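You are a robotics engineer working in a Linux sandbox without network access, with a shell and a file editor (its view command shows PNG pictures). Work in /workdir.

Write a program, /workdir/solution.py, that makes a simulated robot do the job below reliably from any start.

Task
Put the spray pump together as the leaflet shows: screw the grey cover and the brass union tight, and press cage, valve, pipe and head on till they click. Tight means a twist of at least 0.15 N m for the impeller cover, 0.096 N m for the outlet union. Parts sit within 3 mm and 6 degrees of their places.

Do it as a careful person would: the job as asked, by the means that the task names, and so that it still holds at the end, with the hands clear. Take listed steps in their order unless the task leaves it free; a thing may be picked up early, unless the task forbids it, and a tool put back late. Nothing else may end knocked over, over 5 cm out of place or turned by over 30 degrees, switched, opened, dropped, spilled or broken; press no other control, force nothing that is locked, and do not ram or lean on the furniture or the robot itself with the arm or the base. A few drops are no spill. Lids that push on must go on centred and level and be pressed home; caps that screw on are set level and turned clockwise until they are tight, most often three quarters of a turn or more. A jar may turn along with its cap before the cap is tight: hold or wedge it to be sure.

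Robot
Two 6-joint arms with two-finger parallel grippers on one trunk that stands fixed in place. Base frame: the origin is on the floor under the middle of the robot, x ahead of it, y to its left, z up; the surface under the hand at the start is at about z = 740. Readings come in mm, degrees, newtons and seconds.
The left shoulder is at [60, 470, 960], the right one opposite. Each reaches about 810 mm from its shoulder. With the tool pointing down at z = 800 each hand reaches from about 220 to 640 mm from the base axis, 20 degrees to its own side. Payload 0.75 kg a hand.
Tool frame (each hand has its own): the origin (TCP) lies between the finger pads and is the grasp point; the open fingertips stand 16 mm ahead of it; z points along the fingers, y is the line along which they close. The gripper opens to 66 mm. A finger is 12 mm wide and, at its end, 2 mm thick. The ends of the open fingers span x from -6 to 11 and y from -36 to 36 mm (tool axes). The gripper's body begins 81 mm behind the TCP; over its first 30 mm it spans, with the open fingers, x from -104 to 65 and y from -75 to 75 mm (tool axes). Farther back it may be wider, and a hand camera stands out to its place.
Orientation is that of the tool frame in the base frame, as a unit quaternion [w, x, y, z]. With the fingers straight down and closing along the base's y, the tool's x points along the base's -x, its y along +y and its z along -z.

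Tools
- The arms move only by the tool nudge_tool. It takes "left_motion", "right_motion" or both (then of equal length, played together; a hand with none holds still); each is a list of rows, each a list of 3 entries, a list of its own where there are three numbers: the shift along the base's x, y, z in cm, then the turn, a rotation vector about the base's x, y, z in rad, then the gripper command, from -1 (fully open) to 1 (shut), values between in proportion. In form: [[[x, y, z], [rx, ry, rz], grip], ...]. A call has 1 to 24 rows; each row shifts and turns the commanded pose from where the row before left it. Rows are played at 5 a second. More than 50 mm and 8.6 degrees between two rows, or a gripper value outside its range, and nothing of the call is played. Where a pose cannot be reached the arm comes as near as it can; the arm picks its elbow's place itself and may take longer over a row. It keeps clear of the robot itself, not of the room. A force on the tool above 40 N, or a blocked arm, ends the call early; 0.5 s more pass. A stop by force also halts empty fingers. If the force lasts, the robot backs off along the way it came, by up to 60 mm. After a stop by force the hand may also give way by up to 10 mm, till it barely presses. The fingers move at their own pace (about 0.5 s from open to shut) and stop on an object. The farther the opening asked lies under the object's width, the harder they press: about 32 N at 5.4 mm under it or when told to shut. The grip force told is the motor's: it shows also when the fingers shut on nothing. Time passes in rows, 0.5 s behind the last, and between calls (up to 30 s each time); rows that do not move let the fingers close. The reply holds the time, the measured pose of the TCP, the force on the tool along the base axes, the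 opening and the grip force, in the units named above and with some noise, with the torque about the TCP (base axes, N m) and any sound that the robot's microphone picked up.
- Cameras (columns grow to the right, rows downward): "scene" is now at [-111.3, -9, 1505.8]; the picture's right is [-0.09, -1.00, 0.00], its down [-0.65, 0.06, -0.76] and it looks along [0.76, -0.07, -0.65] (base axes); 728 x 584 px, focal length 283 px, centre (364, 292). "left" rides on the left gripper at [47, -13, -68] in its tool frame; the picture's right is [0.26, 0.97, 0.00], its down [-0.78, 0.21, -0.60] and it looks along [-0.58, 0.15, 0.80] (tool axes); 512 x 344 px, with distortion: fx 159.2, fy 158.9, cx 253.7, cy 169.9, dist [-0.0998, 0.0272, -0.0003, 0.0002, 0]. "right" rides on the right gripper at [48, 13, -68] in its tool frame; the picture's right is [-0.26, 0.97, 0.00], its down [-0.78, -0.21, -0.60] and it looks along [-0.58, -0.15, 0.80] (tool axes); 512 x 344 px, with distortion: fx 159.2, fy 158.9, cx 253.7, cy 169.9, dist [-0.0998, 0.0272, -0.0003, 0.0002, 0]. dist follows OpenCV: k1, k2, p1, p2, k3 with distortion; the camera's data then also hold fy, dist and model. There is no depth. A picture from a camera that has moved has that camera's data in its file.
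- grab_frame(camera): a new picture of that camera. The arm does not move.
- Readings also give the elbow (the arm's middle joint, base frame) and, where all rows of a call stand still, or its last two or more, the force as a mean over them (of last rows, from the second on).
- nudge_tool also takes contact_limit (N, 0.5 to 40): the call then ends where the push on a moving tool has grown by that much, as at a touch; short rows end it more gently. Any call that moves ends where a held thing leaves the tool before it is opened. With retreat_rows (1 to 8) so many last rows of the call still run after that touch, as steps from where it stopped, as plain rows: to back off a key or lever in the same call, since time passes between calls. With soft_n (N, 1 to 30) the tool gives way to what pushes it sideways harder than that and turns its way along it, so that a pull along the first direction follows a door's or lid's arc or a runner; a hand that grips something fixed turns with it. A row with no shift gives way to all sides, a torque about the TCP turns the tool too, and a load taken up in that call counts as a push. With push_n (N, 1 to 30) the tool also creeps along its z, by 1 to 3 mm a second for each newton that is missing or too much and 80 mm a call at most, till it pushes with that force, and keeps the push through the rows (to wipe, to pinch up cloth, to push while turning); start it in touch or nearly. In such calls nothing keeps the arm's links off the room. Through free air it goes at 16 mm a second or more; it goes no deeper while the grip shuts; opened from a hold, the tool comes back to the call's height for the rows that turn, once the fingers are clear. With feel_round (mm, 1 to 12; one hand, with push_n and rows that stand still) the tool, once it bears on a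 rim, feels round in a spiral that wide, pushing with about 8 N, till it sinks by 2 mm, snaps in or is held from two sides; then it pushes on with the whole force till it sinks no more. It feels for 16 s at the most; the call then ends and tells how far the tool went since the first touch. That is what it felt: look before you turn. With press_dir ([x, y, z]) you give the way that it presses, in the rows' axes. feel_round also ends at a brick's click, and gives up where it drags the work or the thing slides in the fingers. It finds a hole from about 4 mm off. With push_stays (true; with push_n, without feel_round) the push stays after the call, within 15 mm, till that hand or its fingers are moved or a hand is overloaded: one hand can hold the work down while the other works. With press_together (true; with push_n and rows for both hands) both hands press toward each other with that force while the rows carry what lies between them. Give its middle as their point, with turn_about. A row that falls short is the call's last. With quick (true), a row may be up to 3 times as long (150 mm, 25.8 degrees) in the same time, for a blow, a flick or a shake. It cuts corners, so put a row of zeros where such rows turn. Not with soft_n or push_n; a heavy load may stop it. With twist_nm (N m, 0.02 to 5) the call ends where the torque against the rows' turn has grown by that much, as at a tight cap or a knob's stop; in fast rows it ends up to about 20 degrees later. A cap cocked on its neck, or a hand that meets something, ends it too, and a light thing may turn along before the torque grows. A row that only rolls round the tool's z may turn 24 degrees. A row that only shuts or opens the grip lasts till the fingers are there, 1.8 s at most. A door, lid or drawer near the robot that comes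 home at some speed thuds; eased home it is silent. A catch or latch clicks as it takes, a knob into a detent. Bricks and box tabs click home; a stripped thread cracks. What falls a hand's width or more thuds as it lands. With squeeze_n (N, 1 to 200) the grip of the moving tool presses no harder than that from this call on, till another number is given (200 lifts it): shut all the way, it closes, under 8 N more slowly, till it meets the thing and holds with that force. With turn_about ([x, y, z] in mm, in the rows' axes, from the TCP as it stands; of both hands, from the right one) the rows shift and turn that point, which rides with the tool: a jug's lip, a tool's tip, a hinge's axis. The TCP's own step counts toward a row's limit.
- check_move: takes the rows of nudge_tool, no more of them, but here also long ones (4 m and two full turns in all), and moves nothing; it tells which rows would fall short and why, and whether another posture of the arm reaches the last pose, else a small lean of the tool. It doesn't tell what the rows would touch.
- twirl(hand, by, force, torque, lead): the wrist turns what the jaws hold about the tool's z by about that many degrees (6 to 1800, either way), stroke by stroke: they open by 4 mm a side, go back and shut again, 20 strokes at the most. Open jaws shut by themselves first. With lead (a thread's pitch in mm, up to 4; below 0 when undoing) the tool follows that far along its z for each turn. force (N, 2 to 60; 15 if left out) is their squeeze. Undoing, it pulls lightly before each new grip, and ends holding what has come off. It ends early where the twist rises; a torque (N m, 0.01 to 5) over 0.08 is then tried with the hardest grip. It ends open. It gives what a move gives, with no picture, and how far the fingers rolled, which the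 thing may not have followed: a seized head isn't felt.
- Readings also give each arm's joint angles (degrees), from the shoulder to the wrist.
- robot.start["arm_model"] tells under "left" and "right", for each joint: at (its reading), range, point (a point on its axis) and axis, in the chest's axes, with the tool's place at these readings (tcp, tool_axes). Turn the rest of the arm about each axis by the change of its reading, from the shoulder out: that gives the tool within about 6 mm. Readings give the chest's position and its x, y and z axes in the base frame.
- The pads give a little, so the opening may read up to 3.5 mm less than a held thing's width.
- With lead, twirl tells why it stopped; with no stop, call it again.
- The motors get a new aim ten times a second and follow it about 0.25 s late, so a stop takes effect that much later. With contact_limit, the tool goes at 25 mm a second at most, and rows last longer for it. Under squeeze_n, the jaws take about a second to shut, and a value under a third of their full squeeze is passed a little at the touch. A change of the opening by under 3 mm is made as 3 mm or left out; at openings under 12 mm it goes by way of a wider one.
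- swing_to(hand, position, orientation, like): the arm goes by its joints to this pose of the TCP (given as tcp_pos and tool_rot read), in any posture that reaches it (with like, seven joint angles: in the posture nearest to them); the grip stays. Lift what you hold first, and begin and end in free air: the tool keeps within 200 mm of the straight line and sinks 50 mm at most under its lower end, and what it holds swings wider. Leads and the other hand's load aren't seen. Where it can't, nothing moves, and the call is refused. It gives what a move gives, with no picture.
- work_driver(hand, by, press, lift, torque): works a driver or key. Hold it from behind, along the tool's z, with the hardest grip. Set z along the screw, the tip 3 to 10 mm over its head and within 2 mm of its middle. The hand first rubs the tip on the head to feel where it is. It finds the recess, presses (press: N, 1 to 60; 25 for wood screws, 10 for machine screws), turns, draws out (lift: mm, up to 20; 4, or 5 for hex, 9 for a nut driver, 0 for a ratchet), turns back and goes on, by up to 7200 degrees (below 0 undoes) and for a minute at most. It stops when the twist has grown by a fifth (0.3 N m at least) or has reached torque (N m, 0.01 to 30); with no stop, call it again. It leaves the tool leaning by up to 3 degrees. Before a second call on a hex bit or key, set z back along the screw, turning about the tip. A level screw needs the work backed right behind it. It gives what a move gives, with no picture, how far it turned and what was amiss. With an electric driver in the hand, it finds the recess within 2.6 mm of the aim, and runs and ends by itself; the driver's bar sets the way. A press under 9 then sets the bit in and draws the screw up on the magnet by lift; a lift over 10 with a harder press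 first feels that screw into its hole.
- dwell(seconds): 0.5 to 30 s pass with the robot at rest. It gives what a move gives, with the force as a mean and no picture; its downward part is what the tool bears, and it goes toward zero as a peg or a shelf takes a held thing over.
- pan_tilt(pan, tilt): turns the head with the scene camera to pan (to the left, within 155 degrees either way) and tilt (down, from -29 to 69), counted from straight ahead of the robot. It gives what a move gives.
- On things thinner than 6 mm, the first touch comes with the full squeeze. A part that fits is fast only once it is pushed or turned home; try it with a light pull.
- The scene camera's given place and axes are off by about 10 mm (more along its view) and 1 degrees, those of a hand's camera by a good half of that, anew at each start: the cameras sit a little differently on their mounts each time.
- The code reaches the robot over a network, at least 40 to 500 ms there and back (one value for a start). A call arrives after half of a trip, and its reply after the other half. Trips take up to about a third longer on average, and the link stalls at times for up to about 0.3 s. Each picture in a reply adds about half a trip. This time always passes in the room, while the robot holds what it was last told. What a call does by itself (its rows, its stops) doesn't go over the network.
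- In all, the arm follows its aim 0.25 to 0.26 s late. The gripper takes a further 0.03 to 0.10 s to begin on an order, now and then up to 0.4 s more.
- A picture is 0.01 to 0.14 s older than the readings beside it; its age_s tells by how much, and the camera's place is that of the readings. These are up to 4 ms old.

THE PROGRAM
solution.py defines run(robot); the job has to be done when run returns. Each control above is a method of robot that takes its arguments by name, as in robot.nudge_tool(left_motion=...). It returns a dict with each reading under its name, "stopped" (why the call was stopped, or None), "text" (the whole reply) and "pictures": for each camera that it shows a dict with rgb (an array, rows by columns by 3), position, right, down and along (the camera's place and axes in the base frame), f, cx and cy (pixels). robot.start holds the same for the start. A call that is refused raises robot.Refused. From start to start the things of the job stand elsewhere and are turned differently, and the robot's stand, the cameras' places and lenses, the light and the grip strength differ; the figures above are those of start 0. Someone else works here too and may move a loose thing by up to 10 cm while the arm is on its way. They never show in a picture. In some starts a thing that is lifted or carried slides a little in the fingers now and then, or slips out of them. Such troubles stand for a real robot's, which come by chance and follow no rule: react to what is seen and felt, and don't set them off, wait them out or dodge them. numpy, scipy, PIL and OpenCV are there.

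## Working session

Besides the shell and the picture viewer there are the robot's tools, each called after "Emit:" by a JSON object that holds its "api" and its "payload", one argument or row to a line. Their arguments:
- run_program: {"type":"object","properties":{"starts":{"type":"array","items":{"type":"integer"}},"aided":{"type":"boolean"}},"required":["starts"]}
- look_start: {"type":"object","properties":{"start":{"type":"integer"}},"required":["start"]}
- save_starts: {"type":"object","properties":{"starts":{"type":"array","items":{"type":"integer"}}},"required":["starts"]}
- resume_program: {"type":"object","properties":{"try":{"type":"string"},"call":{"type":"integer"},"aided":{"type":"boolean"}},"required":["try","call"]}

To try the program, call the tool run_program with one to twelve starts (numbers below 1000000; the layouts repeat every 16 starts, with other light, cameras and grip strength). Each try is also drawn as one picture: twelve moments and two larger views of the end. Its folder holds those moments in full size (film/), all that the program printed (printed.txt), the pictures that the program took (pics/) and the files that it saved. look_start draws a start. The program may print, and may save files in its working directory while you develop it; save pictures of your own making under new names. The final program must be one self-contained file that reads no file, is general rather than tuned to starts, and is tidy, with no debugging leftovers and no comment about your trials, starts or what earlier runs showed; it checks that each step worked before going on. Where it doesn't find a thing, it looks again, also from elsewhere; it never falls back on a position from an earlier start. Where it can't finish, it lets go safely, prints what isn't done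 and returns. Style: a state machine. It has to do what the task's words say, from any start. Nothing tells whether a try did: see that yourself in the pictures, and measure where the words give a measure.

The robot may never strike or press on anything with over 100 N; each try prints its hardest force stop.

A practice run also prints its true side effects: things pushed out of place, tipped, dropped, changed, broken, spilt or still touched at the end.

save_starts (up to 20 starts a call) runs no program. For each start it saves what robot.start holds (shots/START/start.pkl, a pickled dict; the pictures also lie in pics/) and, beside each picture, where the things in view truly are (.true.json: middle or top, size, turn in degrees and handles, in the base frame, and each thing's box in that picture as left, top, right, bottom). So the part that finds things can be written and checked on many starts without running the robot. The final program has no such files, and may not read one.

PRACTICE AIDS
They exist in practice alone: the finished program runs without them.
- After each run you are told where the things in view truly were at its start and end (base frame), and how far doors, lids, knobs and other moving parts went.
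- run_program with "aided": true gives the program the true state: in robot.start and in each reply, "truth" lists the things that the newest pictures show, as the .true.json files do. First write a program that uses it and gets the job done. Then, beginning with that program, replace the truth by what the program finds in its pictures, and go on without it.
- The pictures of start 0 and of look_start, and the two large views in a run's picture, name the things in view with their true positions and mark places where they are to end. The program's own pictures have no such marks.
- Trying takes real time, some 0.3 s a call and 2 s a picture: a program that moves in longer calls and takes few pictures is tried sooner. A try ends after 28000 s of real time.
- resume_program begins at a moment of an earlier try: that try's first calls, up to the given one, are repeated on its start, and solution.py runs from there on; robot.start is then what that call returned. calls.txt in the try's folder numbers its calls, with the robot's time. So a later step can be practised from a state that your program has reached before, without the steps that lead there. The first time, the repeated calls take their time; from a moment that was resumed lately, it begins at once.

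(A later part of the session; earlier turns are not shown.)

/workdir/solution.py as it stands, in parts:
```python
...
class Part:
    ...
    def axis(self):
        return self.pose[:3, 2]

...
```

Emit:
{"api": "run_program", "payload": {
  "starts": [128,129,130,131,132,133,134,135,136,137,138,139]
}}

```text
start 128: the program ran to its end; ended at 2091 s after 1115 calls; force stops 0; side effects: none; picture: runs/069_start128/film.png
truly, at the start (base frame, mm): pump body middle [536.0, -64.0, 771.0], turned 121.0 degrees; impeller middle [560.0, 103.0, 774.0], turned 70.0 degrees; seal ring middle [527.0, 204.0, 763.0], turned -88.0 degrees; coarse filter ring middle [634.0, 141.0, 756.0], turned -131.0 degrees; fine filter ring middle [611.0, 206.0, 755.0], turned -88.0 degrees; impeller cover middle [499.0, 301.0, 769.0], turned 106.0 degrees; filter cage middle [626.0, 304.0, 765.0], turned 150.0 degrees; outlet union middle [509.0, -301.0, 763.0], turned 124.0 degrees; check valve middle [522.0, -140.0, 751.0], turned 80.0 degrees; riser pipe middle [598.0, -219.0, 783.0], turned -96.0 degrees; spray head middle [579.0, -267.0, 764.0], turned -51.0 degrees; riser board middle [557.0, -253.0, 750.0], turned -96.0 degrees; folded yellow t-shirt middle [570.0, 777.0, 750.0], turned -91.0 degrees
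truly, at the end (base frame, mm): pump body middle [309.0, -5.0, 771.0], turned -95.0 degrees; seal ring middle [311.0, 17.0, 794.0], turned -158.0 degrees; coarse filter ring middle [311.0, 16.0, 815.0], turned -178.0 degrees; fine filter ring middle [311.0, 16.0, 828.0], turned -125.0 degrees; impeller cover middle [311.0, 17.0, 815.0], turned 70.0 degrees; filter cage middle [311.0, 17.0, 824.0], turned 101.0 degrees; outlet union middle [306.0, -48.0, 804.0], turned -129.0 degrees; check valve middle [306.0, -48.0, 829.0], turned -53.0 degrees; riser pipe middle [306.0, -48.0, 871.0], turned -66.0 degrees; spray head middle [305.0, -48.0, 909.0], turned -1.0 degrees; riser board middle [557.0, -253.0, 750.0], turned -96.0 degrees; filter board middle [569.0, 203.0, 752.0], turned -88.0 degrees
cover: turned by 730 degrees to a twist of 0.68 N m
blue ring: it is no longer where it was
white ring: it is no longer where it was
union: turned by 1098 degrees to a twist of 0.38 N m
The pump is put together.

start 129: the program ran to its end; ended at 1752 s after 1138 calls; force stops 0; side effects: none; picture: runs/069_start129/film.png
truly, at the start (base frame, mm): pump body middle [547.0, -74.0, 771.0], turned -175.0 degrees; impeller middle [515.0, 83.0, 774.0], turned 177.0 degrees; seal ring middle [524.0, 199.0, 763.0], turned -94.0 degrees; coarse filter ring middle [650.0, 69.0, 753.0], turned 165.0 degrees; fine filter ring middle [635.0, 195.0, 755.0], turned 24.0 degrees; impeller cover middle [541.0, 310.0, 769.0], turned 59.0 degrees; filter cage middle [625.0, 271.0, 765.0], turned -77.0 degrees; outlet union middle [535.0, -162.0, 753.0], turned 172.0 degrees; check valve middle [510.0, -345.0, 751.0], turned -75.0 degrees; riser pipe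 middle [597.0, -211.0, 783.0], turned -90.0 degrees; spray head middle [562.0, -307.0, 764.0], turned -83.0 degrees; folded yellow t-shirt middle [570.0, 776.0, 750.0], turned -91.0 degrees; riser board middle [559.0, -249.0, 750.0], turned -90.0 degrees
truly, at the end (base frame, mm): pump body middle [300.0, -8.0, 771.0], turned -105.0 degrees; seal ring middle [306.0, 13.0, 794.0], turned -162.0 degrees; coarse filter ring middle [306.0, 13.0, 815.0], turned 98.0 degrees; fine filter ring middle [306.0, 13.0, 828.0], turned 58.0 degrees; impeller cover middle [306.0, 13.0, 815.0], turned -18.0 degrees; filter cage middle [306.0, 13.0, 824.0], turned -139.0 degrees; outlet union middle [289.0, -50.0, 804.0], turned -165.0 degrees; check valve middle [289.0, -50.0, 829.0], turned -126.0 degrees; riser pipe middle [289.0, -50.0, 871.0], turned -65.0 degrees; spray head middle [289.0, -50.0, 909.0], turned -33.0 degrees; riser board middle [558.0, -250.0, 750.0], turned -90.0 degrees; filter board middle [565.0, 193.0, 752.0], turned -93.0 degrees
cover: turned by 741 degrees to a twist of 0.53 N m
union: turned by 1135 degrees to a twist of 0.41 N m
The pump is put together.

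start 130: the program ran to its end; ended at 1577 s after 971 calls; force stops 0; side effects: none; picture: runs/069_start130/film.png
truly, at the start (base frame, mm): pump body middle [534.0, -98.0, 771.0], turned -13.0 degrees; impeller middle [450.0, 46.0, 754.0], turned -44.0 degrees; seal ring middle [517.0, 186.0, 763.0], turned -90.0 degrees; coarse filter ring middle [590.0, 167.0, 756.0], turned 61.0 degrees; fine filter ring middle [462.0, 111.0, 752.0], turned 84.0 degrees; impeller cover middle [466.0, 287.0, 767.0], turned 172.0 degrees; filter cage middle [583.0, 266.0, 765.0], turned 172.0 degrees; outlet union middle [502.0, -256.0, 762.0], turned -158.0 degrees; check valve middle [492.0, -316.0, 760.0], turned -91.0 degrees; riser pipe middle [591.0, -215.0, 783.0], turned -87.0 degrees; spray head middle [591.0, -319.0, 764.0], turned 89.0 degrees; filter board middle [559.0, 186.0, 752.0], turned -90.0 degrees; riser board middle [555.0, -255.0, 750.0], turned -87.0 degrees
truly, at the end (base frame, mm): pump body middle [303.0, 2.0, 771.0], turned -86.0 degrees; seal ring middle [301.0, 24.0, 794.0], turned -163.0 degrees; coarse filter ring middle [302.0, 23.0, 815.0], turned 40.0 degrees; fine filter ring middle [302.0, 23.0, 828.0], turned 72.0 degrees; impeller cover middle [302.0, 24.0, 815.0], turned -161.0 degrees; filter cage middle [302.0, 24.0, 824.0], turned 125.0 degrees; outlet union middle [307.0, -41.0, 804.0], turned -121.0 degrees; check valve middle [307.0, -41.0, 829.0], turned 43.0 degrees; riser pipe middle [307.0, -41.0, 871.0], turned -57.0 degrees; spray head middle [307.0, -40.0, 909.0], turned 130.0 degrees; riser board middle [552.0, -258.0, 750.0], turned -87.0 degrees; filter board middle [559.0, 185.0,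 752.0], turned -90.0 degrees
cover: turned by 729 degrees to a twist of 0.67 N m
union: turned by 1090 degrees to a twist of 0.46 N m
The pump is put together.

start 131: the program ran to its end; ended at 1682 s after 1114 calls; force stops 0; side effects: none; picture: runs/069_start131/film.png
truly, at the start (base frame, mm): pump body middle [593.0, -44.0, 771.0], turned 16.0 degrees; impeller middle [481.0, 110.0, 774.0], turned -2.0 degrees; seal ring middle [517.0, 186.0, 763.0], turned -90.0 degrees; coarse filter ring middle [592.0, 68.0, 756.0], turned -97.0 degrees; fine filter ring middle [579.0, 202.0, 755.0], turned 101.0 degrees; impeller cover middle [517.0, 269.0, 769.0], turned -90.0 degrees; filter cage middle [596.0, 285.0, 765.0], turned -59.0 degrees; outlet union middle [548.0, -190.0, 762.0], turned 163.0 degrees; check valve middle [498.0, -336.0, 753.0], turned 158.0 degrees; riser pipe middle [597.0, -211.0, 783.0], turned -90.0 degrees; spray head middle [557.0, -314.0, 764.0], turned 60.0 degrees; filter board middle [559.0, 186.0, 752.0], turned -90.0 degrees; riser board middle [559.0, -249.0, 750.0], turned -90.0 degrees
truly, at the end (base frame, mm): pump body middle [314.0, -22.0, 771.0], turned -105.0 degrees; seal ring middle [320.0, 0.0, 794.0], turned 160.0 degrees; coarse filter ring middle [320.0, -1.0, 815.0], turned -116.0 degrees; fine filter ring middle [319.0, 0.0, 828.0], turned 61.0 degrees; impeller cover middle [320.0, 0.0, 815.0], turned 169.0 degrees; filter cage middle [320.0, 0.0, 824.0], turned -130.0 degrees; outlet union middle [302.0, -63.0, 804.0], turned -72.0 degrees; check valve middle [302.0, -63.0, 829.0], turned -74.0 degrees; riser pipe middle [302.0, -64.0, 872.0], turned -62.0 degrees; spray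 head middle [301.0, -65.0, 909.0], turned 100.0 degrees; riser board middle [558.0, -249.0, 750.0], turned -90.0 degrees; filter board middle [559.0, 183.0, 752.0], turned -90.0 degrees
cover: turned by 739 degrees to a twist of 0.58 N m
blue ring: the body is not to be seen
union: turned by 1115 degrees to a twist of 0.38 N m
The pump is put together.

start 132: the program ran to its end; ended at 1715 s after 1051 calls; force stops 0; side effects: none; picture: runs/069_start132/film.png
truly, at the start (base frame, mm): pump body middle [550.0, -69.0, 771.0], turned 30.0 degrees; impeller middle [507.0, 121.0, 774.0], turned -96.0 degrees; seal ring middle [515.0, 201.0, 763.0], turned -96.0 degrees; coarse filter ring middle [590.0, 112.0, 756.0], turned -96.0 degrees; fine filter ring middle [582.0, 199.0, 755.0], turned -105.0 degrees; impeller cover middle [531.0, 312.0, 769.0], turned 16.0 degrees; filter cage middle [642.0, 265.0, 765.0], turned 49.0 degrees; outlet union middle [549.0, -229.0, 762.0], turned 88.0 degrees; check valve middle [412.0, -280.0, 751.0], turned -8.0 degrees; riser pipe middle [590.0, -194.0, 783.0], turned -89.0 degrees; spray head middle [622.0, -296.0, 764.0], turned -9.0 degrees; filter board middle [557.0, 196.0, 752.0], turned -96.0 degrees
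truly, at the end (base frame, mm): pump body middle [317.0, -10.0, 771.0], turned -90.0 degrees; seal ring middle [318.0, 12.0, 794.0], turned -147.0 degrees; coarse filter ring middle [317.0, 12.0, 815.0], turned -71.0 degrees; fine filter ring middle [317.0, 12.0, 828.0], turned -145.0 degrees; impeller cover middle [317.0, 12.0, 815.0], turned -7.0 degrees; filter cage middle [317.0, 12.0, 824.0], turned -6.0 degrees; outlet union middle [317.0, -53.0, 804.0], turned 2.0 degrees; check valve middle [317.0, -53.0, 829.0], turned -15.0 degrees; riser pipe middle [317.0, -53.0, 871.0], turned -60.0 degrees; spray head middle [317.0, -53.0, 909.0], turned 31.0 degrees; riser board middle [552.0, -232.0, 750.0], turned -89.0 degrees; filter board middle [555.0, 198.0, 752.0], turned -97.0 degrees
cover: turned by 728 degrees to a twist of 0.60 N m
union: the right arm was stopped (stopped in row 7 (right hand): the held thing left the tool; the commanded pose is now the measured one)
union: turned by 1094 degrees to a twist of 0.37 N m
The pump is put together.

start 133: the program ran to its end; ended at 2777 s after 1392 calls; force stops 0; side effects: none; picture: runs/069_start133/film.png
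truly, at the start (base frame, mm): pump body middle [601.0, -80.0, 771.0], turned -21.0 degrees; impeller middle [546.0, 102.0, 774.0], turned -60.0 degrees; seal ring middle [517.0, 186.0, 763.0], turned -90.0 degrees; coarse filter ring middle [592.0, 169.0, 756.0], turned -82.0 degrees; fine filter ring middle [475.0, 100.0, 755.0], turned -81.0 degrees; impeller cover middle [517.0, 269.0, 769.0], turned -90.0 degrees; filter cage middle [614.0, 287.0, 765.0], turned 110.0 degrees; outlet union middle [642.0, -219.0, 753.0], turned -144.0 degrees; check valve middle [564.0, -266.0, 760.0], turned -54.0 degrees; riser pipe middle [592.0, -220.0, 783.0], turned -87.0 degrees; spray head middle [572.0, -318.0, 764.0], turned -84.0 degrees; filter board middle [559.0, 186.0, 752.0], turned -90.0 degrees; riser board middle [556.0, -260.0, 750.0], turned -87.0 degrees
truly, at the end (base frame, mm): pump body middle [316.0, 5.0, 771.0], turned -84.0 degrees; seal ring middle [315.0, 27.0, 794.0], turned -135.0 degrees; coarse filter ring middle [315.0, 27.0, 815.0], turned -96.0 degrees; fine filter ring middle [314.0, 27.0, 828.0], turned -92.0 degrees; impeller cover middle [314.0, 27.0, 815.0], turned -141.0 degrees; filter cage middle [314.0, 27.0, 824.0], turned 63.0 degrees; outlet union middle [321.0, -38.0, 804.0], turned 53.0 degrees; check valve middle [321.0, -38.0, 829.0], turned 12.0 degrees; riser pipe middle [321.0, -38.0, 871.0], turned -63.0 degrees; spray head middle [321.0, -38.0, 909.0], turned -16.0 degrees; riser board middle [557.0, -262.0, 750.0], turned -86.0 degrees; filter board middle [562.0, 182.0, 752.0], turned -90.0 degrees
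cover: turned by 745 degrees to a twist of 0.62 N m
union: something is in the fingers' way
union: something is in the fingers' way
union: it is not in the hand
union: turned by 1095 degrees to a twist of 0.39 N m
valve: something is in the fingers' way
head: it does not go in
The pump is put together.

start 134: the program ran to its end; ended at 1903 s after 1064 calls; force stops 0; side effects: none; picture: runs/069_start134/film.png
truly, at the start (base frame, mm): pump body middle [525.0, -106.0, 771.0], turned 170.0 degrees; impeller middle [465.0, 91.0, 765.0], turned 176.0 degrees; seal ring middle [517.0, 186.0, 763.0], turned -90.0 degrees; coarse filter ring middle [573.0, 91.0, 756.0], turned -132.0 degrees; fine filter ring middle [622.0, 160.0, 755.0], turned 80.0 degrees; impeller cover middle [517.0, 269.0, 769.0], turned -90.0 degrees; filter cage middle [601.0, 269.0, 765.0], turned -90.0 degrees; outlet union middle [568.0, -203.0, 762.0], turned -3.0 degrees; check valve middle [552.0, -263.0, 760.0], turned 13.0 degrees; riser pipe middle [603.0, -214.0, 783.0], turned -93.0 degrees; spray head middle [720.0, -198.0, 755.0], turned 107.0 degrees; riser board middle [563.0, -250.0, 750.0], turned -93.0 degrees; filter board middle [559.0, 186.0, 752.0], turned -90.0 degrees
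truly, at the end (base frame, mm): pump body middle [296.0, -1.0, 771.0], turned -90.0 degrees; seal ring middle [296.0, 21.0, 794.0], turned -142.0 degrees; coarse filter ring middle [295.0, 21.0, 815.0], turned -150.0 degrees; fine filter ring middle [295.0, 21.0, 828.0], turned 43.0 degrees; impeller cover middle [296.0, 21.0, 815.0], turned -102.0 degrees; filter cage middle [296.0, 21.0, 824.0], turned -143.0 degrees; outlet union middle [296.0, -44.0, 804.0], turned 177.0 degrees; check valve middle [296.0, -44.0, 829.0], turned -67.0 degrees; riser pipe middle [296.0, -43.0, 871.0], turned -157.0 degrees; spray head middle [296.0, -44.0, 909.0], turned 30.0 degrees; riser board middle [574.0, -241.0, 750.0], turned -94.0 degrees; filter board middle [558.0, 184.0, 752.0], turned -90.0 degrees
cover: turned by 729 degrees to a twist of 0.58 N m
union: turned by 1098 degrees to a twist of 0.35 N m
The pump is put together.

start 135: the program ran to its end; ended at 1618 s after 949 calls; force stops 0; side effects: none; picture: runs/069_start135/film.png
truly, at the start (base frame, mm): pump body middle [509.0, -32.0, 771.0], turned 136.0 degrees; impeller middle [485.0, 84.0, 774.0], turned -166.0 degrees; seal ring middle [516.0, 181.0, 763.0], turned -92.0 degrees; coarse filter ring middle [639.0, 80.0, 756.0], turned 136.0 degrees; fine filter ring middle [600.0, 178.0, 755.0], turned -92.0 degrees; impeller cover middle [508.0, 258.0, 769.0], turned -88.0 degrees; filter cage middle [625.0, 290.0, 765.0], turned 6.0 degrees; outlet union middle [499.0, -187.0, 762.0], turned -162.0 degrees; check valve middle [509.0, -246.0, 760.0], turned 44.0 degrees; riser pipe middle [607.0, -217.0, 783.0], turned -98.0 degrees; spray head middle [570.0, -268.0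, 764.0], turned -9.0 degrees; riser board middle [564.0, -249.0, 750.0], turned -98.0 degrees; filter board middle [558.0, 179.0, 752.0], turned -92.0 degrees
truly, at the end (base frame, mm): pump body middle [312.0, -13.0, 771.0], turned -95.0 degrees; seal ring middle [315.0, 8.0, 794.0], turned -172.0 degrees; coarse filter ring middle [314.0, 9.0, 815.0], turned 9.0 degrees; fine filter ring middle [314.0, 9.0, 828.0], turned -136.0 degrees; impeller cover middle [314.0, 8.0, 815.0], turned -157.0 degrees; filter cage middle [314.0, 8.0, 824.0], turned -53.0 degrees; outlet union middle [308.0, -56.0, 804.0], turned -139.0 degrees; check valve middle [308.0, -56.0, 829.0], turned -89.0 degrees; riser pipe middle [308.0, -56.0, 871.0], turned -68.0 degrees; spray head middle [309.0, -56.0, 909.0], turned 41.0 degrees; riser board middle [564.0, -250.0, 750.0], turned -98.0 degrees; filter board middle [558.0, 179.0, 752.0], turned -92.0 degrees
cover: turned by 735 degrees to a twist of 0.45 N m
union: turned by 1112 degrees to a twist of 0.33 N m
The pump is put together.

start 136: the program ran to its end; ended at 1787 s after 1178 calls; force stops 0; side effects: none; picture: runs/069_start136/film.png
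truly, at the start (base frame, mm): pump body middle [594.0, -25.0, 771.0], turned -9.0 degrees; impeller middle [486.0, 113.0, 774.0], turned 138.0 degrees; seal ring middle [515.0, 197.0, 763.0], turned -87.0 degrees; coarse filter ring middle [639.0, 135.0, 756.0], turned 51.0 degrees; fine filter ring middle [629.0, 207.0, 755.0], turned -86.0 degrees; impeller cover middle [528.0, 302.0, 769.0], turned 89.0 degrees; filter cage middle [630.0, 295.0, 765.0], turned -161.0 degrees; outlet union middle [498.0, -261.0, 762.0], turned 96.0 degrees; check valve middle [536.0, -143.0, 751.0], turned -105.0 degrees; riser pipe middle [597.0, -211.0, 783.0], turned -90.0 degrees; spray head middle [567.0, -306.0, 764.0], turned -61.0 degrees; riser board middle [559.0, -249.0, 750.0], turned -90.0 degrees; filter board middle [557.0, 199.0, 752.0], turned -87.0 degrees
truly, at the end (base frame, mm): pump body middle [318.0, -4.0, 771.0], turned -81.0 degrees; seal ring middle [314.0, 17.0, 794.0], turned -134.0 degrees; coarse filter ring middle [314.0, 17.0, 815.0], turned -28.0 degrees; fine filter ring middle [313.0, 17.0, 828.0], turned -97.0 degrees; impeller cover middle [314.0, 18.0, 815.0], turned 36.0 degrees; filter cage middle [314.0, 18.0, 824.0], turned 149.0 degrees; outlet union middle [325.0, -46.0, 804.0], turned -132.0 degrees; check valve middle [324.0, -47.0, 830.0], turned -92.0 degrees; riser pipe middle [324.0, -48.0, 872.0], turned -61.0 degrees; spray head middle [322.0, -50.0, 909.0], turned -96.0 degrees; riser board middle [557.0, -250.0, 750.0], turned -90.0 degrees; filter board middle [557.0, 197.0, 752.0], turned -88.0 degrees
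cover: turned by 725 degrees to a twist of 0.55 N m
union: turned by 1095 degrees to a twist of 0.38 N m
The pump is put together.

start 137: the program ran to its end; ended at 1008 s after 537 calls; force stops 0; side effects: none; picture: runs/069_start137/film.png
truly, at the start (base frame, mm): pump body middle [525.0, -53.0, 771.0], turned 122.0 degrees; impeller middle [503.0, 116.0, 774.0], turned -96.0 degrees; seal ring middle [511.0, 196.0, 763.0], turned -96.0 degrees; coarse filter ring middle [637.0, 111.0, 754.0], turned -110.0 degrees; fine filter ring middle [576.0, 187.0, 755.0], turned 38.0 degrees; impeller cover middle [479.0, 281.0, 769.0], turned -169.0 degrees; filter cage middle [636.0, 315.0, 761.0], turned -110.0 degrees; outlet union middle [502.0, -252.0, 762.0], turned -136.0 degrees; check valve middle [615.0, -303.0, 760.0], turned -3.0 degrees; riser pipe middle [606.0, -234.0, 783.0], turned -106.0 degrees; spray head middle [562.0, -302.0, 764.0], turned 112.0 degrees; riser board middle [559.0, -260.0, 750.0], turned -106.0 degrees; folded yellow t-shirt middle [570.0, 777.0, 750.0], turned -91.0 degrees
truly, at the end (base frame, mm): pump body middle [309.0, 3.0, 771.0], turned -88.0 degrees; coarse filter ring middle [671.0, 59.0, 747.0], turned -87.0 degrees; fine filter ring middle [576.0, 186.0, 755.0], turned 38.0 degrees; impeller cover middle [308.0, 25.0, 815.0], turned 136.0 degrees; filter cage middle [637.0, 315.0, 761.0], turned -109.0 degrees; outlet union middle [502.0, -252.0, 762.0], turned -136.0 degrees; check valve middle [615.0, -303.0, 760.0], turned -3.0 degrees; riser pipe middle [606.0, -234.0, 783.0], turned -106.0 degrees; spray head middle [562.0, -302.0, 764.0], turned 112.0 degrees; riser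 board middle [559.0, -260.0, 750.0], turned -106.0 degrees; filter board middle [553.0, 190.0, 752.0], turned -96.0 degrees
cover: turned by 750 degrees to a twist of 0.53 N m
blue ring: there is no way to take it
blue ring: there is no way to take it
blue ring: there is no way to take it
Not done: blue ring, white ring, cage, union, valve, pipe, head

start 138: the program ran to its end; ended at 1563 s after 1034 calls; force stops 0; side effects: none; picture: runs/069_start138/film.png
truly, at the start (base frame, mm): pump body middle [538.0, -60.0, 771.0], turned -37.0 degrees; impeller middle [529.0, 112.0, 774.0], turned -114.0 degrees; seal ring middle [534.0, 219.0, 763.0], turned -80.0 degrees; coarse filter ring middle [607.0, 134.0, 756.0], turned 29.0 degrees; fine filter ring middle [626.0, 246.0, 755.0], turned 133.0 degrees; impeller cover middle [489.0, 297.0, 769.0], turned 82.0 degrees; filter cage middle [603.0, 315.0, 765.0], turned -80.0 degrees; outlet union middle [508.0, -173.0, 753.0], turned 70.0 degrees; check valve middle [494.0, -331.0, 760.0], turned -38.0 degrees; riser pipe middle [601.0, -220.0, 783.0], turned -87.0 degrees; spray head middle [580.0, -312.0, 764.0], turned -109.0 degrees; filter board middle [576.0, 226.0, 752.0], turned -80.0 degrees; riser board middle [565.0, -260.0, 750.0], turned -87.0 degrees
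truly, at the end (base frame, mm): pump body middle [314.0, 17.0, 771.0], turned -82.0 degrees; seal ring middle [311.0, 38.0, 794.0], turned -142.0 degrees; coarse filter ring middle [310.0, 38.0, 815.0], turned -99.0 degrees; fine filter ring middle [311.0, 38.0, 828.0], turned 102.0 degrees; impeller cover middle [311.0, 38.0, 815.0], turned 23.0 degrees; filter cage middle [311.0, 38.0, 824.0], turned -136.0 degrees; outlet union middle [320.0, -26.0, 804.0], turned 146.0 degrees; check valve middle [320.0, -26.0, 829.0], turned 137.0 degrees; riser pipe middle [320.0, -26.0, 871.0], turned -56.0 degrees; spray head middle [320.0, -26.0, 909.0], turned -98.0 degrees; riser board middle [564.0, -261.0, 750.0], turned -87.0 degrees; filter board middle [576.0, 222.0, 752.0], turned -80.0 degrees
cover: turned by 746 degrees to a twist of 0.58 N m
union: turned by 1086 degrees to a twist of 0.35 N m
The pump is put together.

start 139: the program ran to its end; ended at 2110 s after 1226 calls; force stops 0; side effects: none; picture: runs/069_start139/film.png
truly, at the start (base frame, mm): pump body middle [587.0, -41.0, 771.0], turned -39.0 degrees; impeller middle [546.0, 79.0, 774.0], turned 28.0 degrees; seal ring middle [509.0, 177.0, 763.0], turned -87.0 degrees; coarse filter ring middle [631.0, 65.0, 756.0], turned 171.0 degrees; fine filter ring middle [630.0, 198.0, 755.0], turned -1.0 degrees; impeller cover middle [505.0, 260.0, 769.0], turned -87.0 degrees; filter cage middle [587.0, 290.0, 765.0], turned 32.0 degrees; outlet union middle [608.0, -240.0, 762.0], turned -89.0 degrees; check valve middle [633.0, -317.0, 753.0], turned 3.0 degrees; riser pipe middle [585.0, -196.0, 783.0], turned -78.0 degrees; spray head middle [486.0, -166.0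, 755.0], turned -80.0 degrees; filter board middle [551.0, 179.0, 752.0], turned -87.0 degrees; riser board middle [556.0, -241.0, 750.0], turned -78.0 degrees
truly, at the end (base frame, mm): pump body middle [308.0, 4.0, 771.0], turned -93.0 degrees; seal ring middle [310.0, 26.0, 794.0], turned -144.0 degrees; coarse filter ring middle [310.0, 25.0, 815.0], turned 47.0 degrees; fine filter ring middle [309.0, 25.0, 828.0], turned -31.0 degrees; impeller cover middle [310.0, 26.0, 815.0], turned -62.0 degrees; filter cage middle [310.0, 26.0, 824.0], turned -23.0 degrees; outlet union middle [306.0, -39.0, 804.0], turned -124.0 degrees; check valve middle [306.0, -39.0, 829.0], turned 11.0 degrees; riser pipe middle [306.0, -39.0, 871.0], turned -44.0 degrees; spray head middle [306.0, -39.0, 909.0], turned -50.0 degrees; riser board middle [556.0, -242.0, 750.0], turned -78.0 degrees; filter board middle [550.0, 176.0, 752.0], turned -87.0 degrees
cover: turned by 730 degrees to a twist of 0.58 N m
union: it does not go in
union: turned by 1092 degrees to a twist of 0.38 N m
The pump is put together.
```

View /workdir/runs/069_start137/film.png

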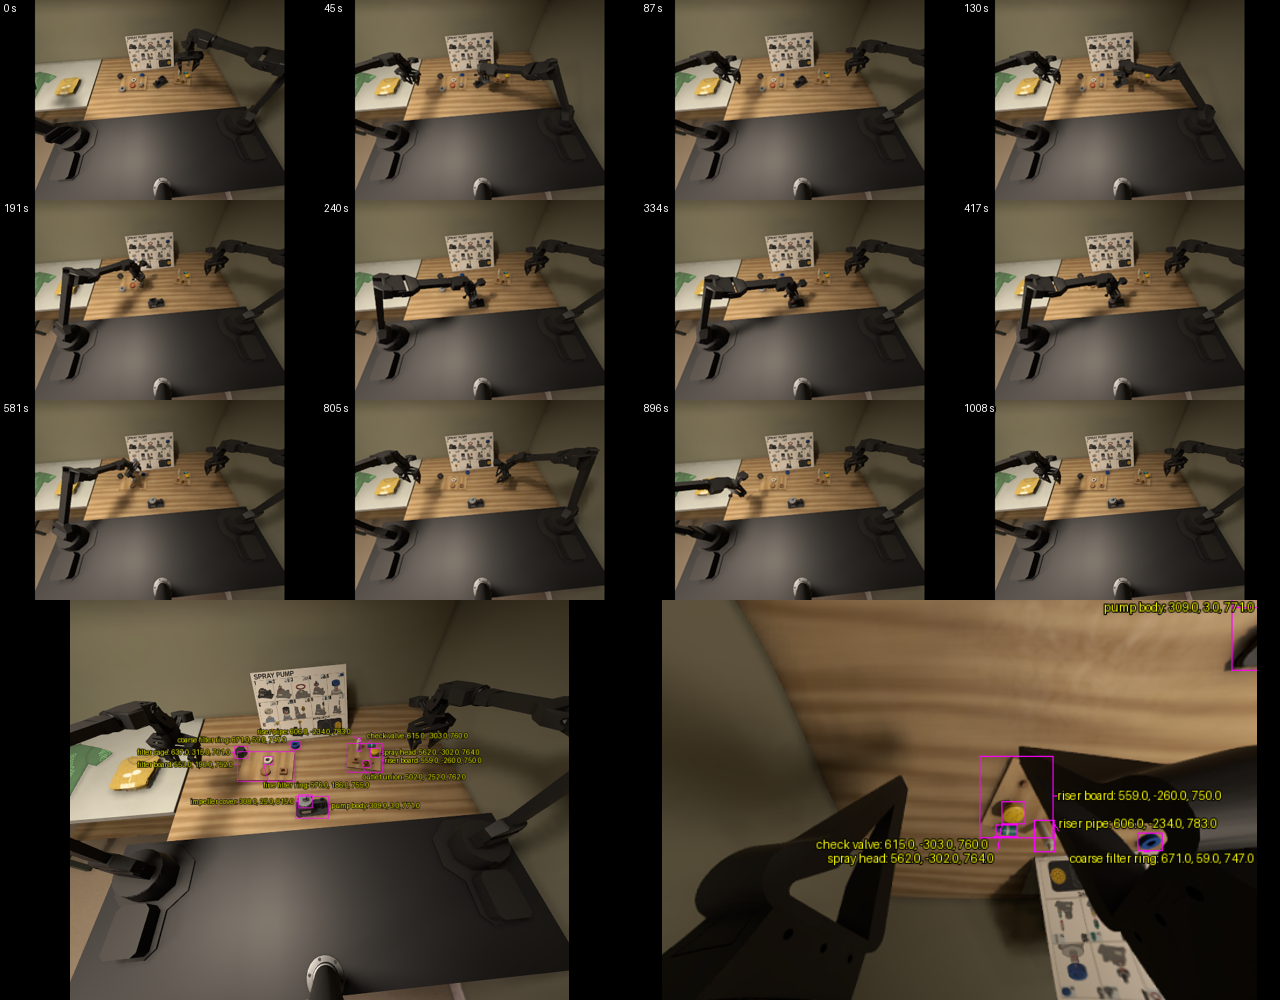

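View /workdir/runs/069_start136/film.png

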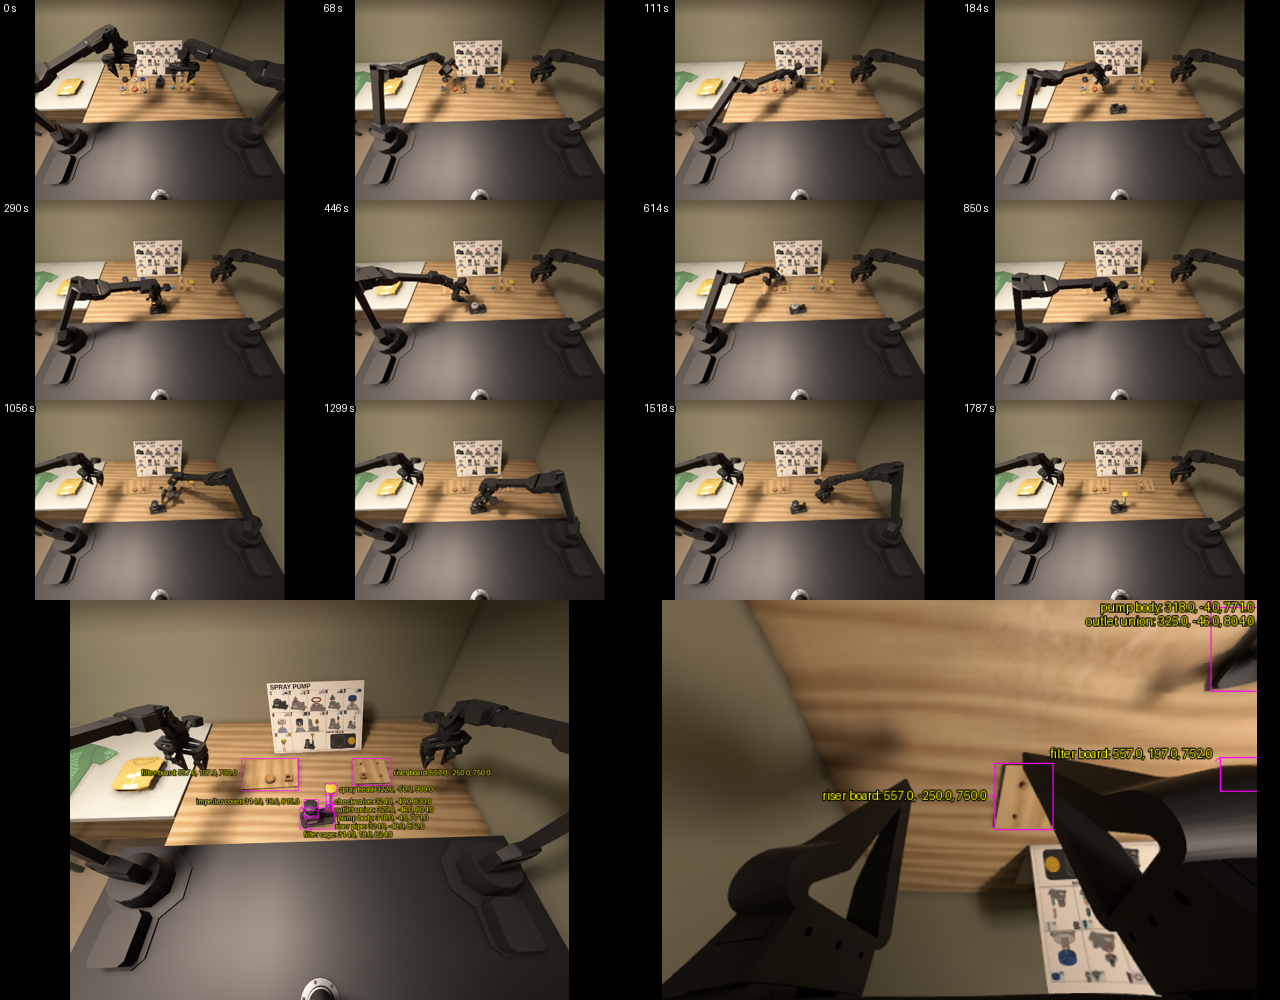

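```bash
cd /workdir
cp solution.py dev/final_069.py; ls runs/069_start137 runs/069_start137/pics | head -40; wc -l src/*.py; cat src/g_skills.py
```

```text
runs/069_start137:
calls.txt
film
film.png
pics
printed.txt
solution.py

runs/069_start137/pics:
000_left.json
000_left.png
000_right.json
000_right.png
000_scene.json
000_scene.png
005_left.json
005_left.png
007_left.json
007_left.png
012_right.json
012_right.png
014_right.json
014_right.png
017_right.json
017_right.png
020_right.json
020_right.png
023_right.json
023_right.png
026_right.json
026_right.png
030_left.json
030_left.png
033_left.json
033_left.png
036_left.json
036_left.png
038_left.json
038_left.png
042_right.json
    99 src/a_base.py
   230 src/b_arm.py
   161 src/c_shapes.py
   224 src/d_sight.py
   291 src/e_world.py
    98 src/e_x_find.py
   316 src/f_plan.py
   424 src/g_skills.py
   236 src/h_job.py
  2079 total


# ------------------------------------------------------------------ skills

class Hands:
    """Moves that are steered by what the hand cameras see and the joints feel."""

    def __init__(self, robot):
        self.world = World(robot)
        self.plan = Planner(self.world)
        self.body, self.busy, self.last_seen = self.world.body, set(self.world.arms), []

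    # getting about

    def move(self, arm, path):
        """Follows a path. It goes on after a stop for a load that only slid in the fingers."""
        for _ in range(3):
            stopped = arm.follow(path)
            if not stopped:
                return
            if "left the tool" not in stopped or arm.gap < 2:
                break
            path = path[min(np.argmin([norm(q - arm.q) for q in path]) + 1, len(path) - 1):]
            path = arm.joint_path(path[0]) + path[1:]
        raise Trouble(f"the {arm.side} arm was stopped ({stopped})")

    def travel(self, arm, T):
        """Takes an arm to a pose, once the other is out of its way."""
        for other in self.busy - {arm}:
            self.park(other)
        self.busy.add(arm)
        self.move(arm, self.plan.way(arm, T))

    def park(self, arm):
        arm.opening = FULL_GAP
        self.move(arm, self.plan.way(arm, pose(tool_axes(arm.sign * 15), [400, -arm.sign * 400, 950])))
        self.busy.discard(arm)

    def withdraw(self, arm, by=40, back=1.0):
        """Draws the hand up and back; where no straight way is within reach, the shoulder lifts it."""
        try:
            path = arm.line_path(shifted(arm.pose, by * unit(1.5 * UP - back * arm.pose[:3, 2])), step=6)
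        except Trouble:
            path = arm.joint_path(np.clip(arm.q - [0, by / 8, 0, 0, 0, 0], JOINT_LOW, JOINT_HIGH), step=8)
        self.move(arm, path)

    def steer(self, arm, goal, within, *parts, tries=3):
        """Looks and corrects until the tool is at the pose that goal() gives."""
        floor = -math.inf

        def aim():
            return shifted(goal(), max(0, floor - goal()[2, 3]) * UP)

        def is_there(factor):
            return norm((arm.pose[:3, 3] - aim()[:3, 3]) * [1, 1, 0.3]) < within * factor

        for _ in range(tries):
            self.look(arm, *parts)
            if is_there(1):
                break
            for _ in range(4):
                if arm.push > 6:
                    arm.press(0, apply(arm.pose, PAD))
                    floor = arm.pose[2, 3] + 1
                if arm.inch(aim()) or is_there(0.8):
                    break

    def approach(self, arm, T, step=5.0, within=1.3):
        """Closes in on a pose in short steps that keep to the line. Returns whether a touch ended it."""
        back = unit(arm.pose[:3, 3] - T[:3, 3])
        back, stalls = UP if back[2] > 0.9 or norm(arm.pose[:3, 3] - T[:3, 3]) < 8 else back, 0

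        def left():
            return (arm.pose[:3, 3] - T[:3, 3]) @ back

        for _ in range(40):
            before = left()
            if before < 1:
                break
            stride = min(step, max(2, before / 2))
            stopped = arm.inch(shifted(T, back * (before - stride)), upright=1.5)
            stalls = stalls + 1 if before - left() < 0.3 * stride else 0
            if stopped or arm.push > 9 or (stalls > 1 and arm.push > 4):
                return True
            for _ in range(2):
                on_line = shifted(T, back * left())
                if norm(arm.pose[:3, 3] - on_line[:3, 3]) > within:
                    arm.inch(on_line)
        return False

    # looking

    def look(self, arm, *first, hunt=False):
        """Takes a picture and returns the parts that it shows where they are believed to be."""
        picture, eye = self.world.snap(arm), arm.camera[:3, 3]
        near = [part for part in self.world.known() if part not in first and norm(part.middle - eye) < 330]
        near.sort(key=lambda part: norm(part.middle - eye))
        self.last_seen = seen = []
        for part in [*first, *near]:
            doubted = part in first and not part.rides
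            if part.found and (self.world.see(arm, picture, part, doubted)
                               or doubted and self.world.refind(arm, picture, part, *self.mishaps(arm, part))):
                seen.append(part)
        if hunt:
            self.world.hunt(arm, picture, seen)
        return seen

    def mishaps(self, arm, part):
        """Poses that a part may have got into unnoticed, and the spreads in mm and degrees about each."""
        if part is self.body and part.holder is None:
            neck = pose(p=[NECK, 0, 0])
            return [part.pose @ neck @ pose(rot_z(turn)) @ inverse(neck) for turn in range(-60, 41, 10)], [7, 7, 1], 5
        if part.holder is arm:
            pad = arm.pose @ pose(p=PAD)
            return [pad @ pose(rot_y(swing)) @ inverse(pad) @ part.pose for swing in (0, -15, 15, -32, 32, -50, 50)], 3.5, 7
        if part.holder is self.body:
            seat = SEATS[part.name]
            upright = [pose(p=[seat.x, 0, height]) for height in {seat.home, seat.stop, seat.entry}]
            tips = [pose(rot_y(18), [0, 0, seat.entry - 2])] + [pose(rot_y(20), [10, 0, seat.entry - 4])] * (part.name == "seal")
            askew = [pose(rot_z(heading), [seat.x, 0, 0]) @ T for heading in range(0, 360, 45) for T in tips]
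            return [self.body.pose @ T for T in upright + askew * (not part.fastened)], 2.5, 6
        return [part.pose], 5, 6

    def scan(self, point, distance, count, **wishes):
        """Brings the camera that suits best to views of a point, one after the other, and yields its arm."""
        choices = [(arm, self.plan.views(arm, point, distance, count, **wishes)) for arm in self.world.arms]
        choices = [(np.mean([view.cost for view in views]) + norm(point - arm.shoulder) / 100 - 2 * (arm in self.busy), arm, views)
                   for arm, views in choices if views]
        for _, arm, views in cheapest(choices)[:1]:
            for view in views:
                arm.opening = FULL_GAP
                self.travel(arm, view.tool)
                yield arm

    def find(self, part, point, distance, count):
        """Looks about a point until a missing part is found."""
        for arm in self.scan(point, distance, count):
            self.look(arm, hunt=True)
            if part.found:
                break
        return part.found

    def confirm(self, part):
        """Whether a part is to be seen about where it is believed to be."""
        return any(part in self.look(arm, part) for arm in self.scan(part.middle, 200, 2))

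    def tell_attitude(self, part):
        """Looks at the union from the sides and keeps the attitude that fits best, for its two ends look much alike."""
        middle = (part.pose @ COLLAR)[:3, 3]
        turns = [rot_z(heading) @ rot_y(tilt) for tilt in part.rests for heading in (range(0, 360, 20) if tilt % 180 else [0])]
        poses = [part.pose, part.pose @ END_FOR_END] + [pose(R, middle) @ inverse(COLLAR) for R in turns]
        marks = np.r_[0.05, np.zeros(len(poses) - 1)]
        for arm in self.scan(part.middle, 135, 3, across=part.axis):
            marks += self.world.weigh(arm, part, poses)
            best = poses[marks.argmax()]
            if angle_between(best[:3, 2], part.axis) > 25:
                self.world.rethink(part, best)
                self.look(arm, part)
            if all(mark < marks.max() - 0.35 for mark, T in zip(marks, poses) if angle_between(T[:3, 2], best[:3, 2]) > 35):
                break

    def inspect(self, part):
        """Looks from the side at a part that was left on the body. Returns whether it was seen there."""
        sightings = 0
        for arm in self.scan(part.point(part.height * 0.7), 150, 3, slope=20 if part.name == "impeller" else 50):
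            sightings += part in self.look(arm, self.body, part)
            if sightings == 2:
                break
        return sightings > 0

    # taking and letting go

    def take(self, part, hold):
        """Closes the fingers on a part. The tool's pose follows the part's estimate on the way."""
        arm, grip, axis = hold.arm, hold.grip, part.axis
        offset = hold.tool[:3, 3] - part.point(grip.height, grip.x)

        def goal(back=0.0):
            turn = turn_onto(axis, part.axis)
            T = pose(turn @ hold.tool[:3, :3], part.point(grip.height, grip.x) + turn @ offset)
            return shifted(T, back * unit(UP - T[:3, 2]))

        arm.opening = wide_open(grip)
        self.travel(arm, goal(45))
        if part not in self.look(arm, part):
            self.move(arm, arm.line_path(goal(36), step=8))
            if part not in self.look(arm, part):
                raise Trouble("it is no longer where it was")
        self.move(arm, arm.line_path(goal(22), step=8))
        self.steer(arm, lambda: goal(22), 2.0, part, tries=2)
        short = 10 if grip.wall else 0
        if self.approach(arm, goal(short)) and norm(arm.pose[:3, 3] - goal(short)[:3, 3]) > 9:
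            raise Trouble("something is in the fingers' way")
        self.steer(arm, lambda: goal(short), 1.3, part, tries=2)
        if grip.wall and part.tilt > 9:
            self.approach(arm, shifted(goal(), -2 * UP), step=3)
        elif grip.wall:
            self.approach(arm, shifted(goal(), -5 * UP), step=3)
            self.bear_down(arm, 9, apply(arm.pose, PAD))
        elif arm.push > 6:
            arm.press(2, apply(arm.pose, PAD))
        arm.open_to(grip.opening, rows=4)
        if arm.gap > grip.width + 4 and part is not self.body:
            arm.open_to(wide_open(grip), rows=3)
            raise Trouble("the fingers close on something wider")
        self.world.loosen(part, [2, 2, 0.7], 4)
        self.world.hand_over(part, arm)
        if grip.wall:
            part.local = about_pad(turn_onto(part.local[:3, 2], unit(part.local[:3, 2] * [1, 0, 1]))) @ part.local
        self.world.assume(part, np.array([grip.x, 0, grip.height]), np.eye(3)[1], grip_point(arm, grip)[1], 1 if grip.wall else 0.5)
        self.world.assume(part, None, np.eye(3)[1], 0, 1 / part.height)
        for other in self.world.known():
            if other.holder is None:
                self.world.loosen(other, [0.7, 0.7, 0], 0.5)
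        if grip.wall:
            self.world.loosen(part, 1, 4)
        else:
            self.look(arm, part)

    def check_hold(self, arm, grip, *others):
        """Makes sure that the part is still in the hand, and sees how it sits there."""
        part = self.world.held(arm)
        if arm.gap < max(1.5, 0.8 * grip.width - 4):
            raise Trouble("it is not in the hand")
        self.world.loosen(part, 0.7, 2)
        seen = self.look(arm, part, *others)
        is_felt = not grip.opening and arm.gap < grip.width + 3
        is_seen = part in seen and norm(apply(part.local, [grip.x, 0, grip.height]) - grip_point(arm, grip)) < 13
        if not (is_felt or is_seen):
            raise Trouble("it is not to be seen in the hand")
        return seen

    def let_go(self, arm, holder=None):
        part = self.world.held(arm)
        self.world.hand_over(part, holder)
        arm.open_to(arm.gap + RELEASE + 1, rows=3)
        self.world.loosen(part, [2, 2, 3], 4)
        if part.name == "seal":
            self.work_loose(arm)
        self.withdraw(arm)

    def work_loose(self, arm):
        """Lifts a little. A fingertip that is wedged between seal and neck would lift the body, so it is rocked free."""
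        self.withdraw(arm, 13)
        for _ in range(6):
            if arm.push > -4:
                break
            for by in (10, -20, 20, -20, 10):
                arm.roll(by, 10, rest=0)
            self.world.loosen(self.body, [3, 3, 0], 2)
            self.withdraw(arm, 2)

    def set_down(self, arm, grip):
        """Sets the held part down on the table, where and how it suits best."""
        part = self.world.held(arm)
        T = self.plan.laying(arm, part, grip.width)

        def goal(above):
            return shifted(T, (TABLE + above - apply(T @ part.local, part.rims)[:, 2].min()) * UP)

        self.travel(arm, goal(45))
        self.check_hold(arm, grip)
        self.move(arm, arm.line_path(goal(10), step=6))
        self.approach(arm, goal(-1), step=3, within=4)
        self.let_go(arm)

    # fitting

    def station(self, part):
        """The point of a part's seat at the height of the body's foot, in line with the part that leads it."""
        seat = SEATS[part.name]
        point = self.body.point(0, seat.x)
        if seat.on != "body":
            leader = self.world.parts[seat.on]
            point[:2] = leader.point(leader.height)[:2]
        return point

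    def standing(self, part):
        """How far a part's foot is off its seat's axis, and how high it is."""
        foot = part.pose[:3, 3] - self.station(part)
        return norm(foot[:2]), foot[2]

    def insert(self, arm, grip):
        """Lowers the held part into its seat, as far as it goes by itself."""
        part = self.world.held(arm)
        seat = SEATS[part.name]
        T = self.plan.seating(arm, part, part.local, grip).tool
        if T is None:
            raise Trouble("it sits badly in the hand")
        last = (T @ part.local)[2, 3] - self.station(part)[2]
        marks = [self.body] + [self.world.parts[seat.on]] * (seat.on != "body")
        top = max(seat.entry, self.body.height, marks[-1].point(marks[-1].height)[2] - TABLE)
        outward = unit(T[:3, 1] * [1, 1, 0]) * arm.sign * bool(grip.wall)
        overhang = -apply(inverse(part.local), [PAD[0], 0, TIPS])[2]
        axis = unit(UP + np.clip((overhang + 5) / 45, 0.09, 0.2) * outward)

        def goal(height, aside=np.zeros(3)):
            R = turn_onto(T[:3, :3] @ part.local[:3, 2], axis) @ T[:3, :3]
            return pose(R, self.station(part) + aside + height * UP - R @ part.local[:3, 3])

        self.travel(arm, self.plan.peep(arm, goal(top + 28), self.station(part) + top * UP))
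        if self.body not in self.check_hold(arm, grip, *marks):
            raise Trouble("the body is not to be seen")
        self.move(arm, arm.line_path(goal(top + 20), step=10))
        self.move(arm, arm.line_path(goal(top + 9), step=6))
        self.steer(arm, lambda: goal(top + 7), 1.5, part, *marks, tries=2)
        inside = seat.entry - 6.5 if grip.wall else max(seat.stop - 1, seat.entry - 4.5)
        for count, aside in enumerate([np.zeros(3)] * 2 + [1.3 * rot_z(heading)[:, 0] for heading in (0, 180, 90, 270)]):
            above = seat.entry + (4 if grip.wall else 2.5), aside + 1.3 * outward
            self.approach(arm, goal(*above), step=4)
            self.steer(arm, lambda: goal(*above), 0.7, part, *marks)
            if grip.wall:
                # The seal's far side dips behind the neck first; drawing the seal back then centres it.
                self.approach(arm, goal(seat.entry - 1.5, above[1]), step=2, within=0.8)
                arm.inch(goal(seat.entry - 2, aside - 1.5 * outward))
            touched = self.approach(arm, goal(inside, aside - 0.5 * outward), step=2, within=2 if grip.wall else 0.8)
            self.world.loosen(self.body, [0.5, 0.5, 0], 0.5)
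            self.check_hold(arm, grip, *marks)
            off, height = self.standing(part)
            height -= (1.5 + grip.wall * math.sin(math.radians(part.tilt))) * bool(grip.wall)
            is_narrow = seat.x == OUTLET
            is_low = height < seat.entry + (-2 if seat.stop < seat.entry - 4 else 0 if is_narrow else 1)
            if is_low and off < (1.6 if count == 0 and touched and is_narrow else 2.5) and part.tilt < 12 + angle_between(axis, UP):
                break
            if touched:
                arm.press(0, part.middle)
            self.move(arm, arm.line_path(goal(seat.entry + 8), step=4))
        else:
            raise Trouble("it does not go in")
        if grip.wall:
            arm.press(0, apply(arm.pose, PAD))
        elif not touched:
            self.approach(arm, goal(max(last, seat.stop - 1)), step=4, within=2)

    def bear_down(self, arm, force, point):
        for _ in range(3):
            if arm.push < force - 3:
                arm.press(force, point)

    def press(self, arm, point, forces, travel):
        """Presses harder and harder at a point that rides with the tool, until something clicks or gives too far."""
        own, start = apply(inverse(arm.pose), point), point
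        for force in forces:
            if arm.clicked or start[2] - point[2] > travel + 4 or norm((start - point)[:2]) > 7:
                break
            stopped = arm.press(force, point)
            point = apply(arm.pose, own)
            if stopped:
                break
        arm.press(0, point)

    def reach_down(self, arm, part, height, opening, roll=None):
        """Brings the open fingertips straight down to a height on a part that stands on the body; gives that goal."""
        R = self.plan.from_above(arm, part, part.point(height), opening)
        if roll is not None:
            R = R @ rot_z(roll - arm.solve(pose(R, part.point(height) + TIPS * UP))[5])

        def goal(above=0.0):
            return pose(R, part.point(height) + (TIPS + above) * UP)

        clear = part.height - height
        arm.opening = opening
        self.travel(arm, goal(clear + 30))
        self.look(arm, self.body, part)
        self.move(arm, arm.line_path(goal(clear + 8), step=6))
        self.steer(arm, lambda: goal(clear + 6), 1.0, self.body, part)
        self.approach(arm, goal(), step=4)
        return goal

    def nearest_arm(self, point):
        return min(self.world.arms, key=lambda arm: norm(point - arm.shoulder))

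    def push_down(self, part, forces):
        """Presses a part down with the fingertips on its shoulder. Returns whether it clicked."""
        seat, arm = SEATS[part.name], self.nearest_arm(part.middle)
        arm.clicked = False
        self.reach_down(arm, part, seat.shoulder.height - 1, seat.shoulder.opening)
        self.press(arm, arm.pose[:3, 3] - TIPS * UP, forces, self.standing(part)[1] - seat.home + 2)
        self.world.loosen(part, [1, 1, 4], 3)
        self.withdraw(arm)
        return arm.clicked

    def screw(self, part, limit):
        """Turns a part in strokes: clockwise until it is tight, or back for a limit below 0. Returns the turn and the twist."""
        thread, seat, arm = THREADS[part.name], SEATS[part.name], self.nearest_arm(part.middle)
        opening, wound = min(thread.width * 1.2 + 4, FULL_GAP), -math.copysign(160, limit)
        goal = self.reach_down(arm, part, thread.height, opening, roll=wound)
        turned = twist = 0.0
        for _ in range(12):
            arm.roll(wound - arm.q[5])
            self.steer(arm, goal, 1.0, self.body, part)
            arm.open_to(0)
            if abs(arm.gap - thread.width) > 4:
                arm.open_to(opening)
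                raise Trouble("the fingers do not close on it")
            start = arm.q[5]
            for _ in range(3):
                self.bear_down(arm, thread.push, part.middle)
                if limit < 0:
                    arm.roll(np.clip(limit - turned - arm.q[5] + start, -100, 0), 8)
                elif arm.roll(100, 5, twist_nm=0.16) or arm.read("moment")[2] > 0.22:
                    twist = self.tighten(arm, part, thread.twist)
                    break
            stroke = arm.q[5] - start
            turned += stroke
            arm.ease()
            arm.open_to(opening)
            height = np.clip(part.local[2, 3] - stroke / thread.turn * (seat.stop - seat.home), seat.home, seat.stop)
            part.local = shifted(part.local, (height - part.local[2, 3]) * UP)
            self.world.loosen(part, [0.3, 0.3, 1], 1)
            self.world.loosen(self.body, [2, 2, 0], 2.5)
            if twist >= thread.twist or abs(turned) > abs(limit) - 20:
                break
        self.withdraw(arm)
        return turned, twist

    def tighten(self, arm, part, wanted):
        """Turns on slowly while the body is pressed to the table, and returns the twist that was reached."""
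        self.bear_down(arm, 20, part.middle)
        twists = [0.0]
        while min(twists[-2:]) < wanted and max(twists) < wanted + 0.08 and len(twists) < 14 and arm.q_read[5] < 168:
            arm.roll(0.7 + (twists[-1] < wanted) * (2 * (wanted - twists[-1]) + 0.2 * len(twists)), 2)
            twists.append(arm.read("moment")[2])
        return max(twists)
```

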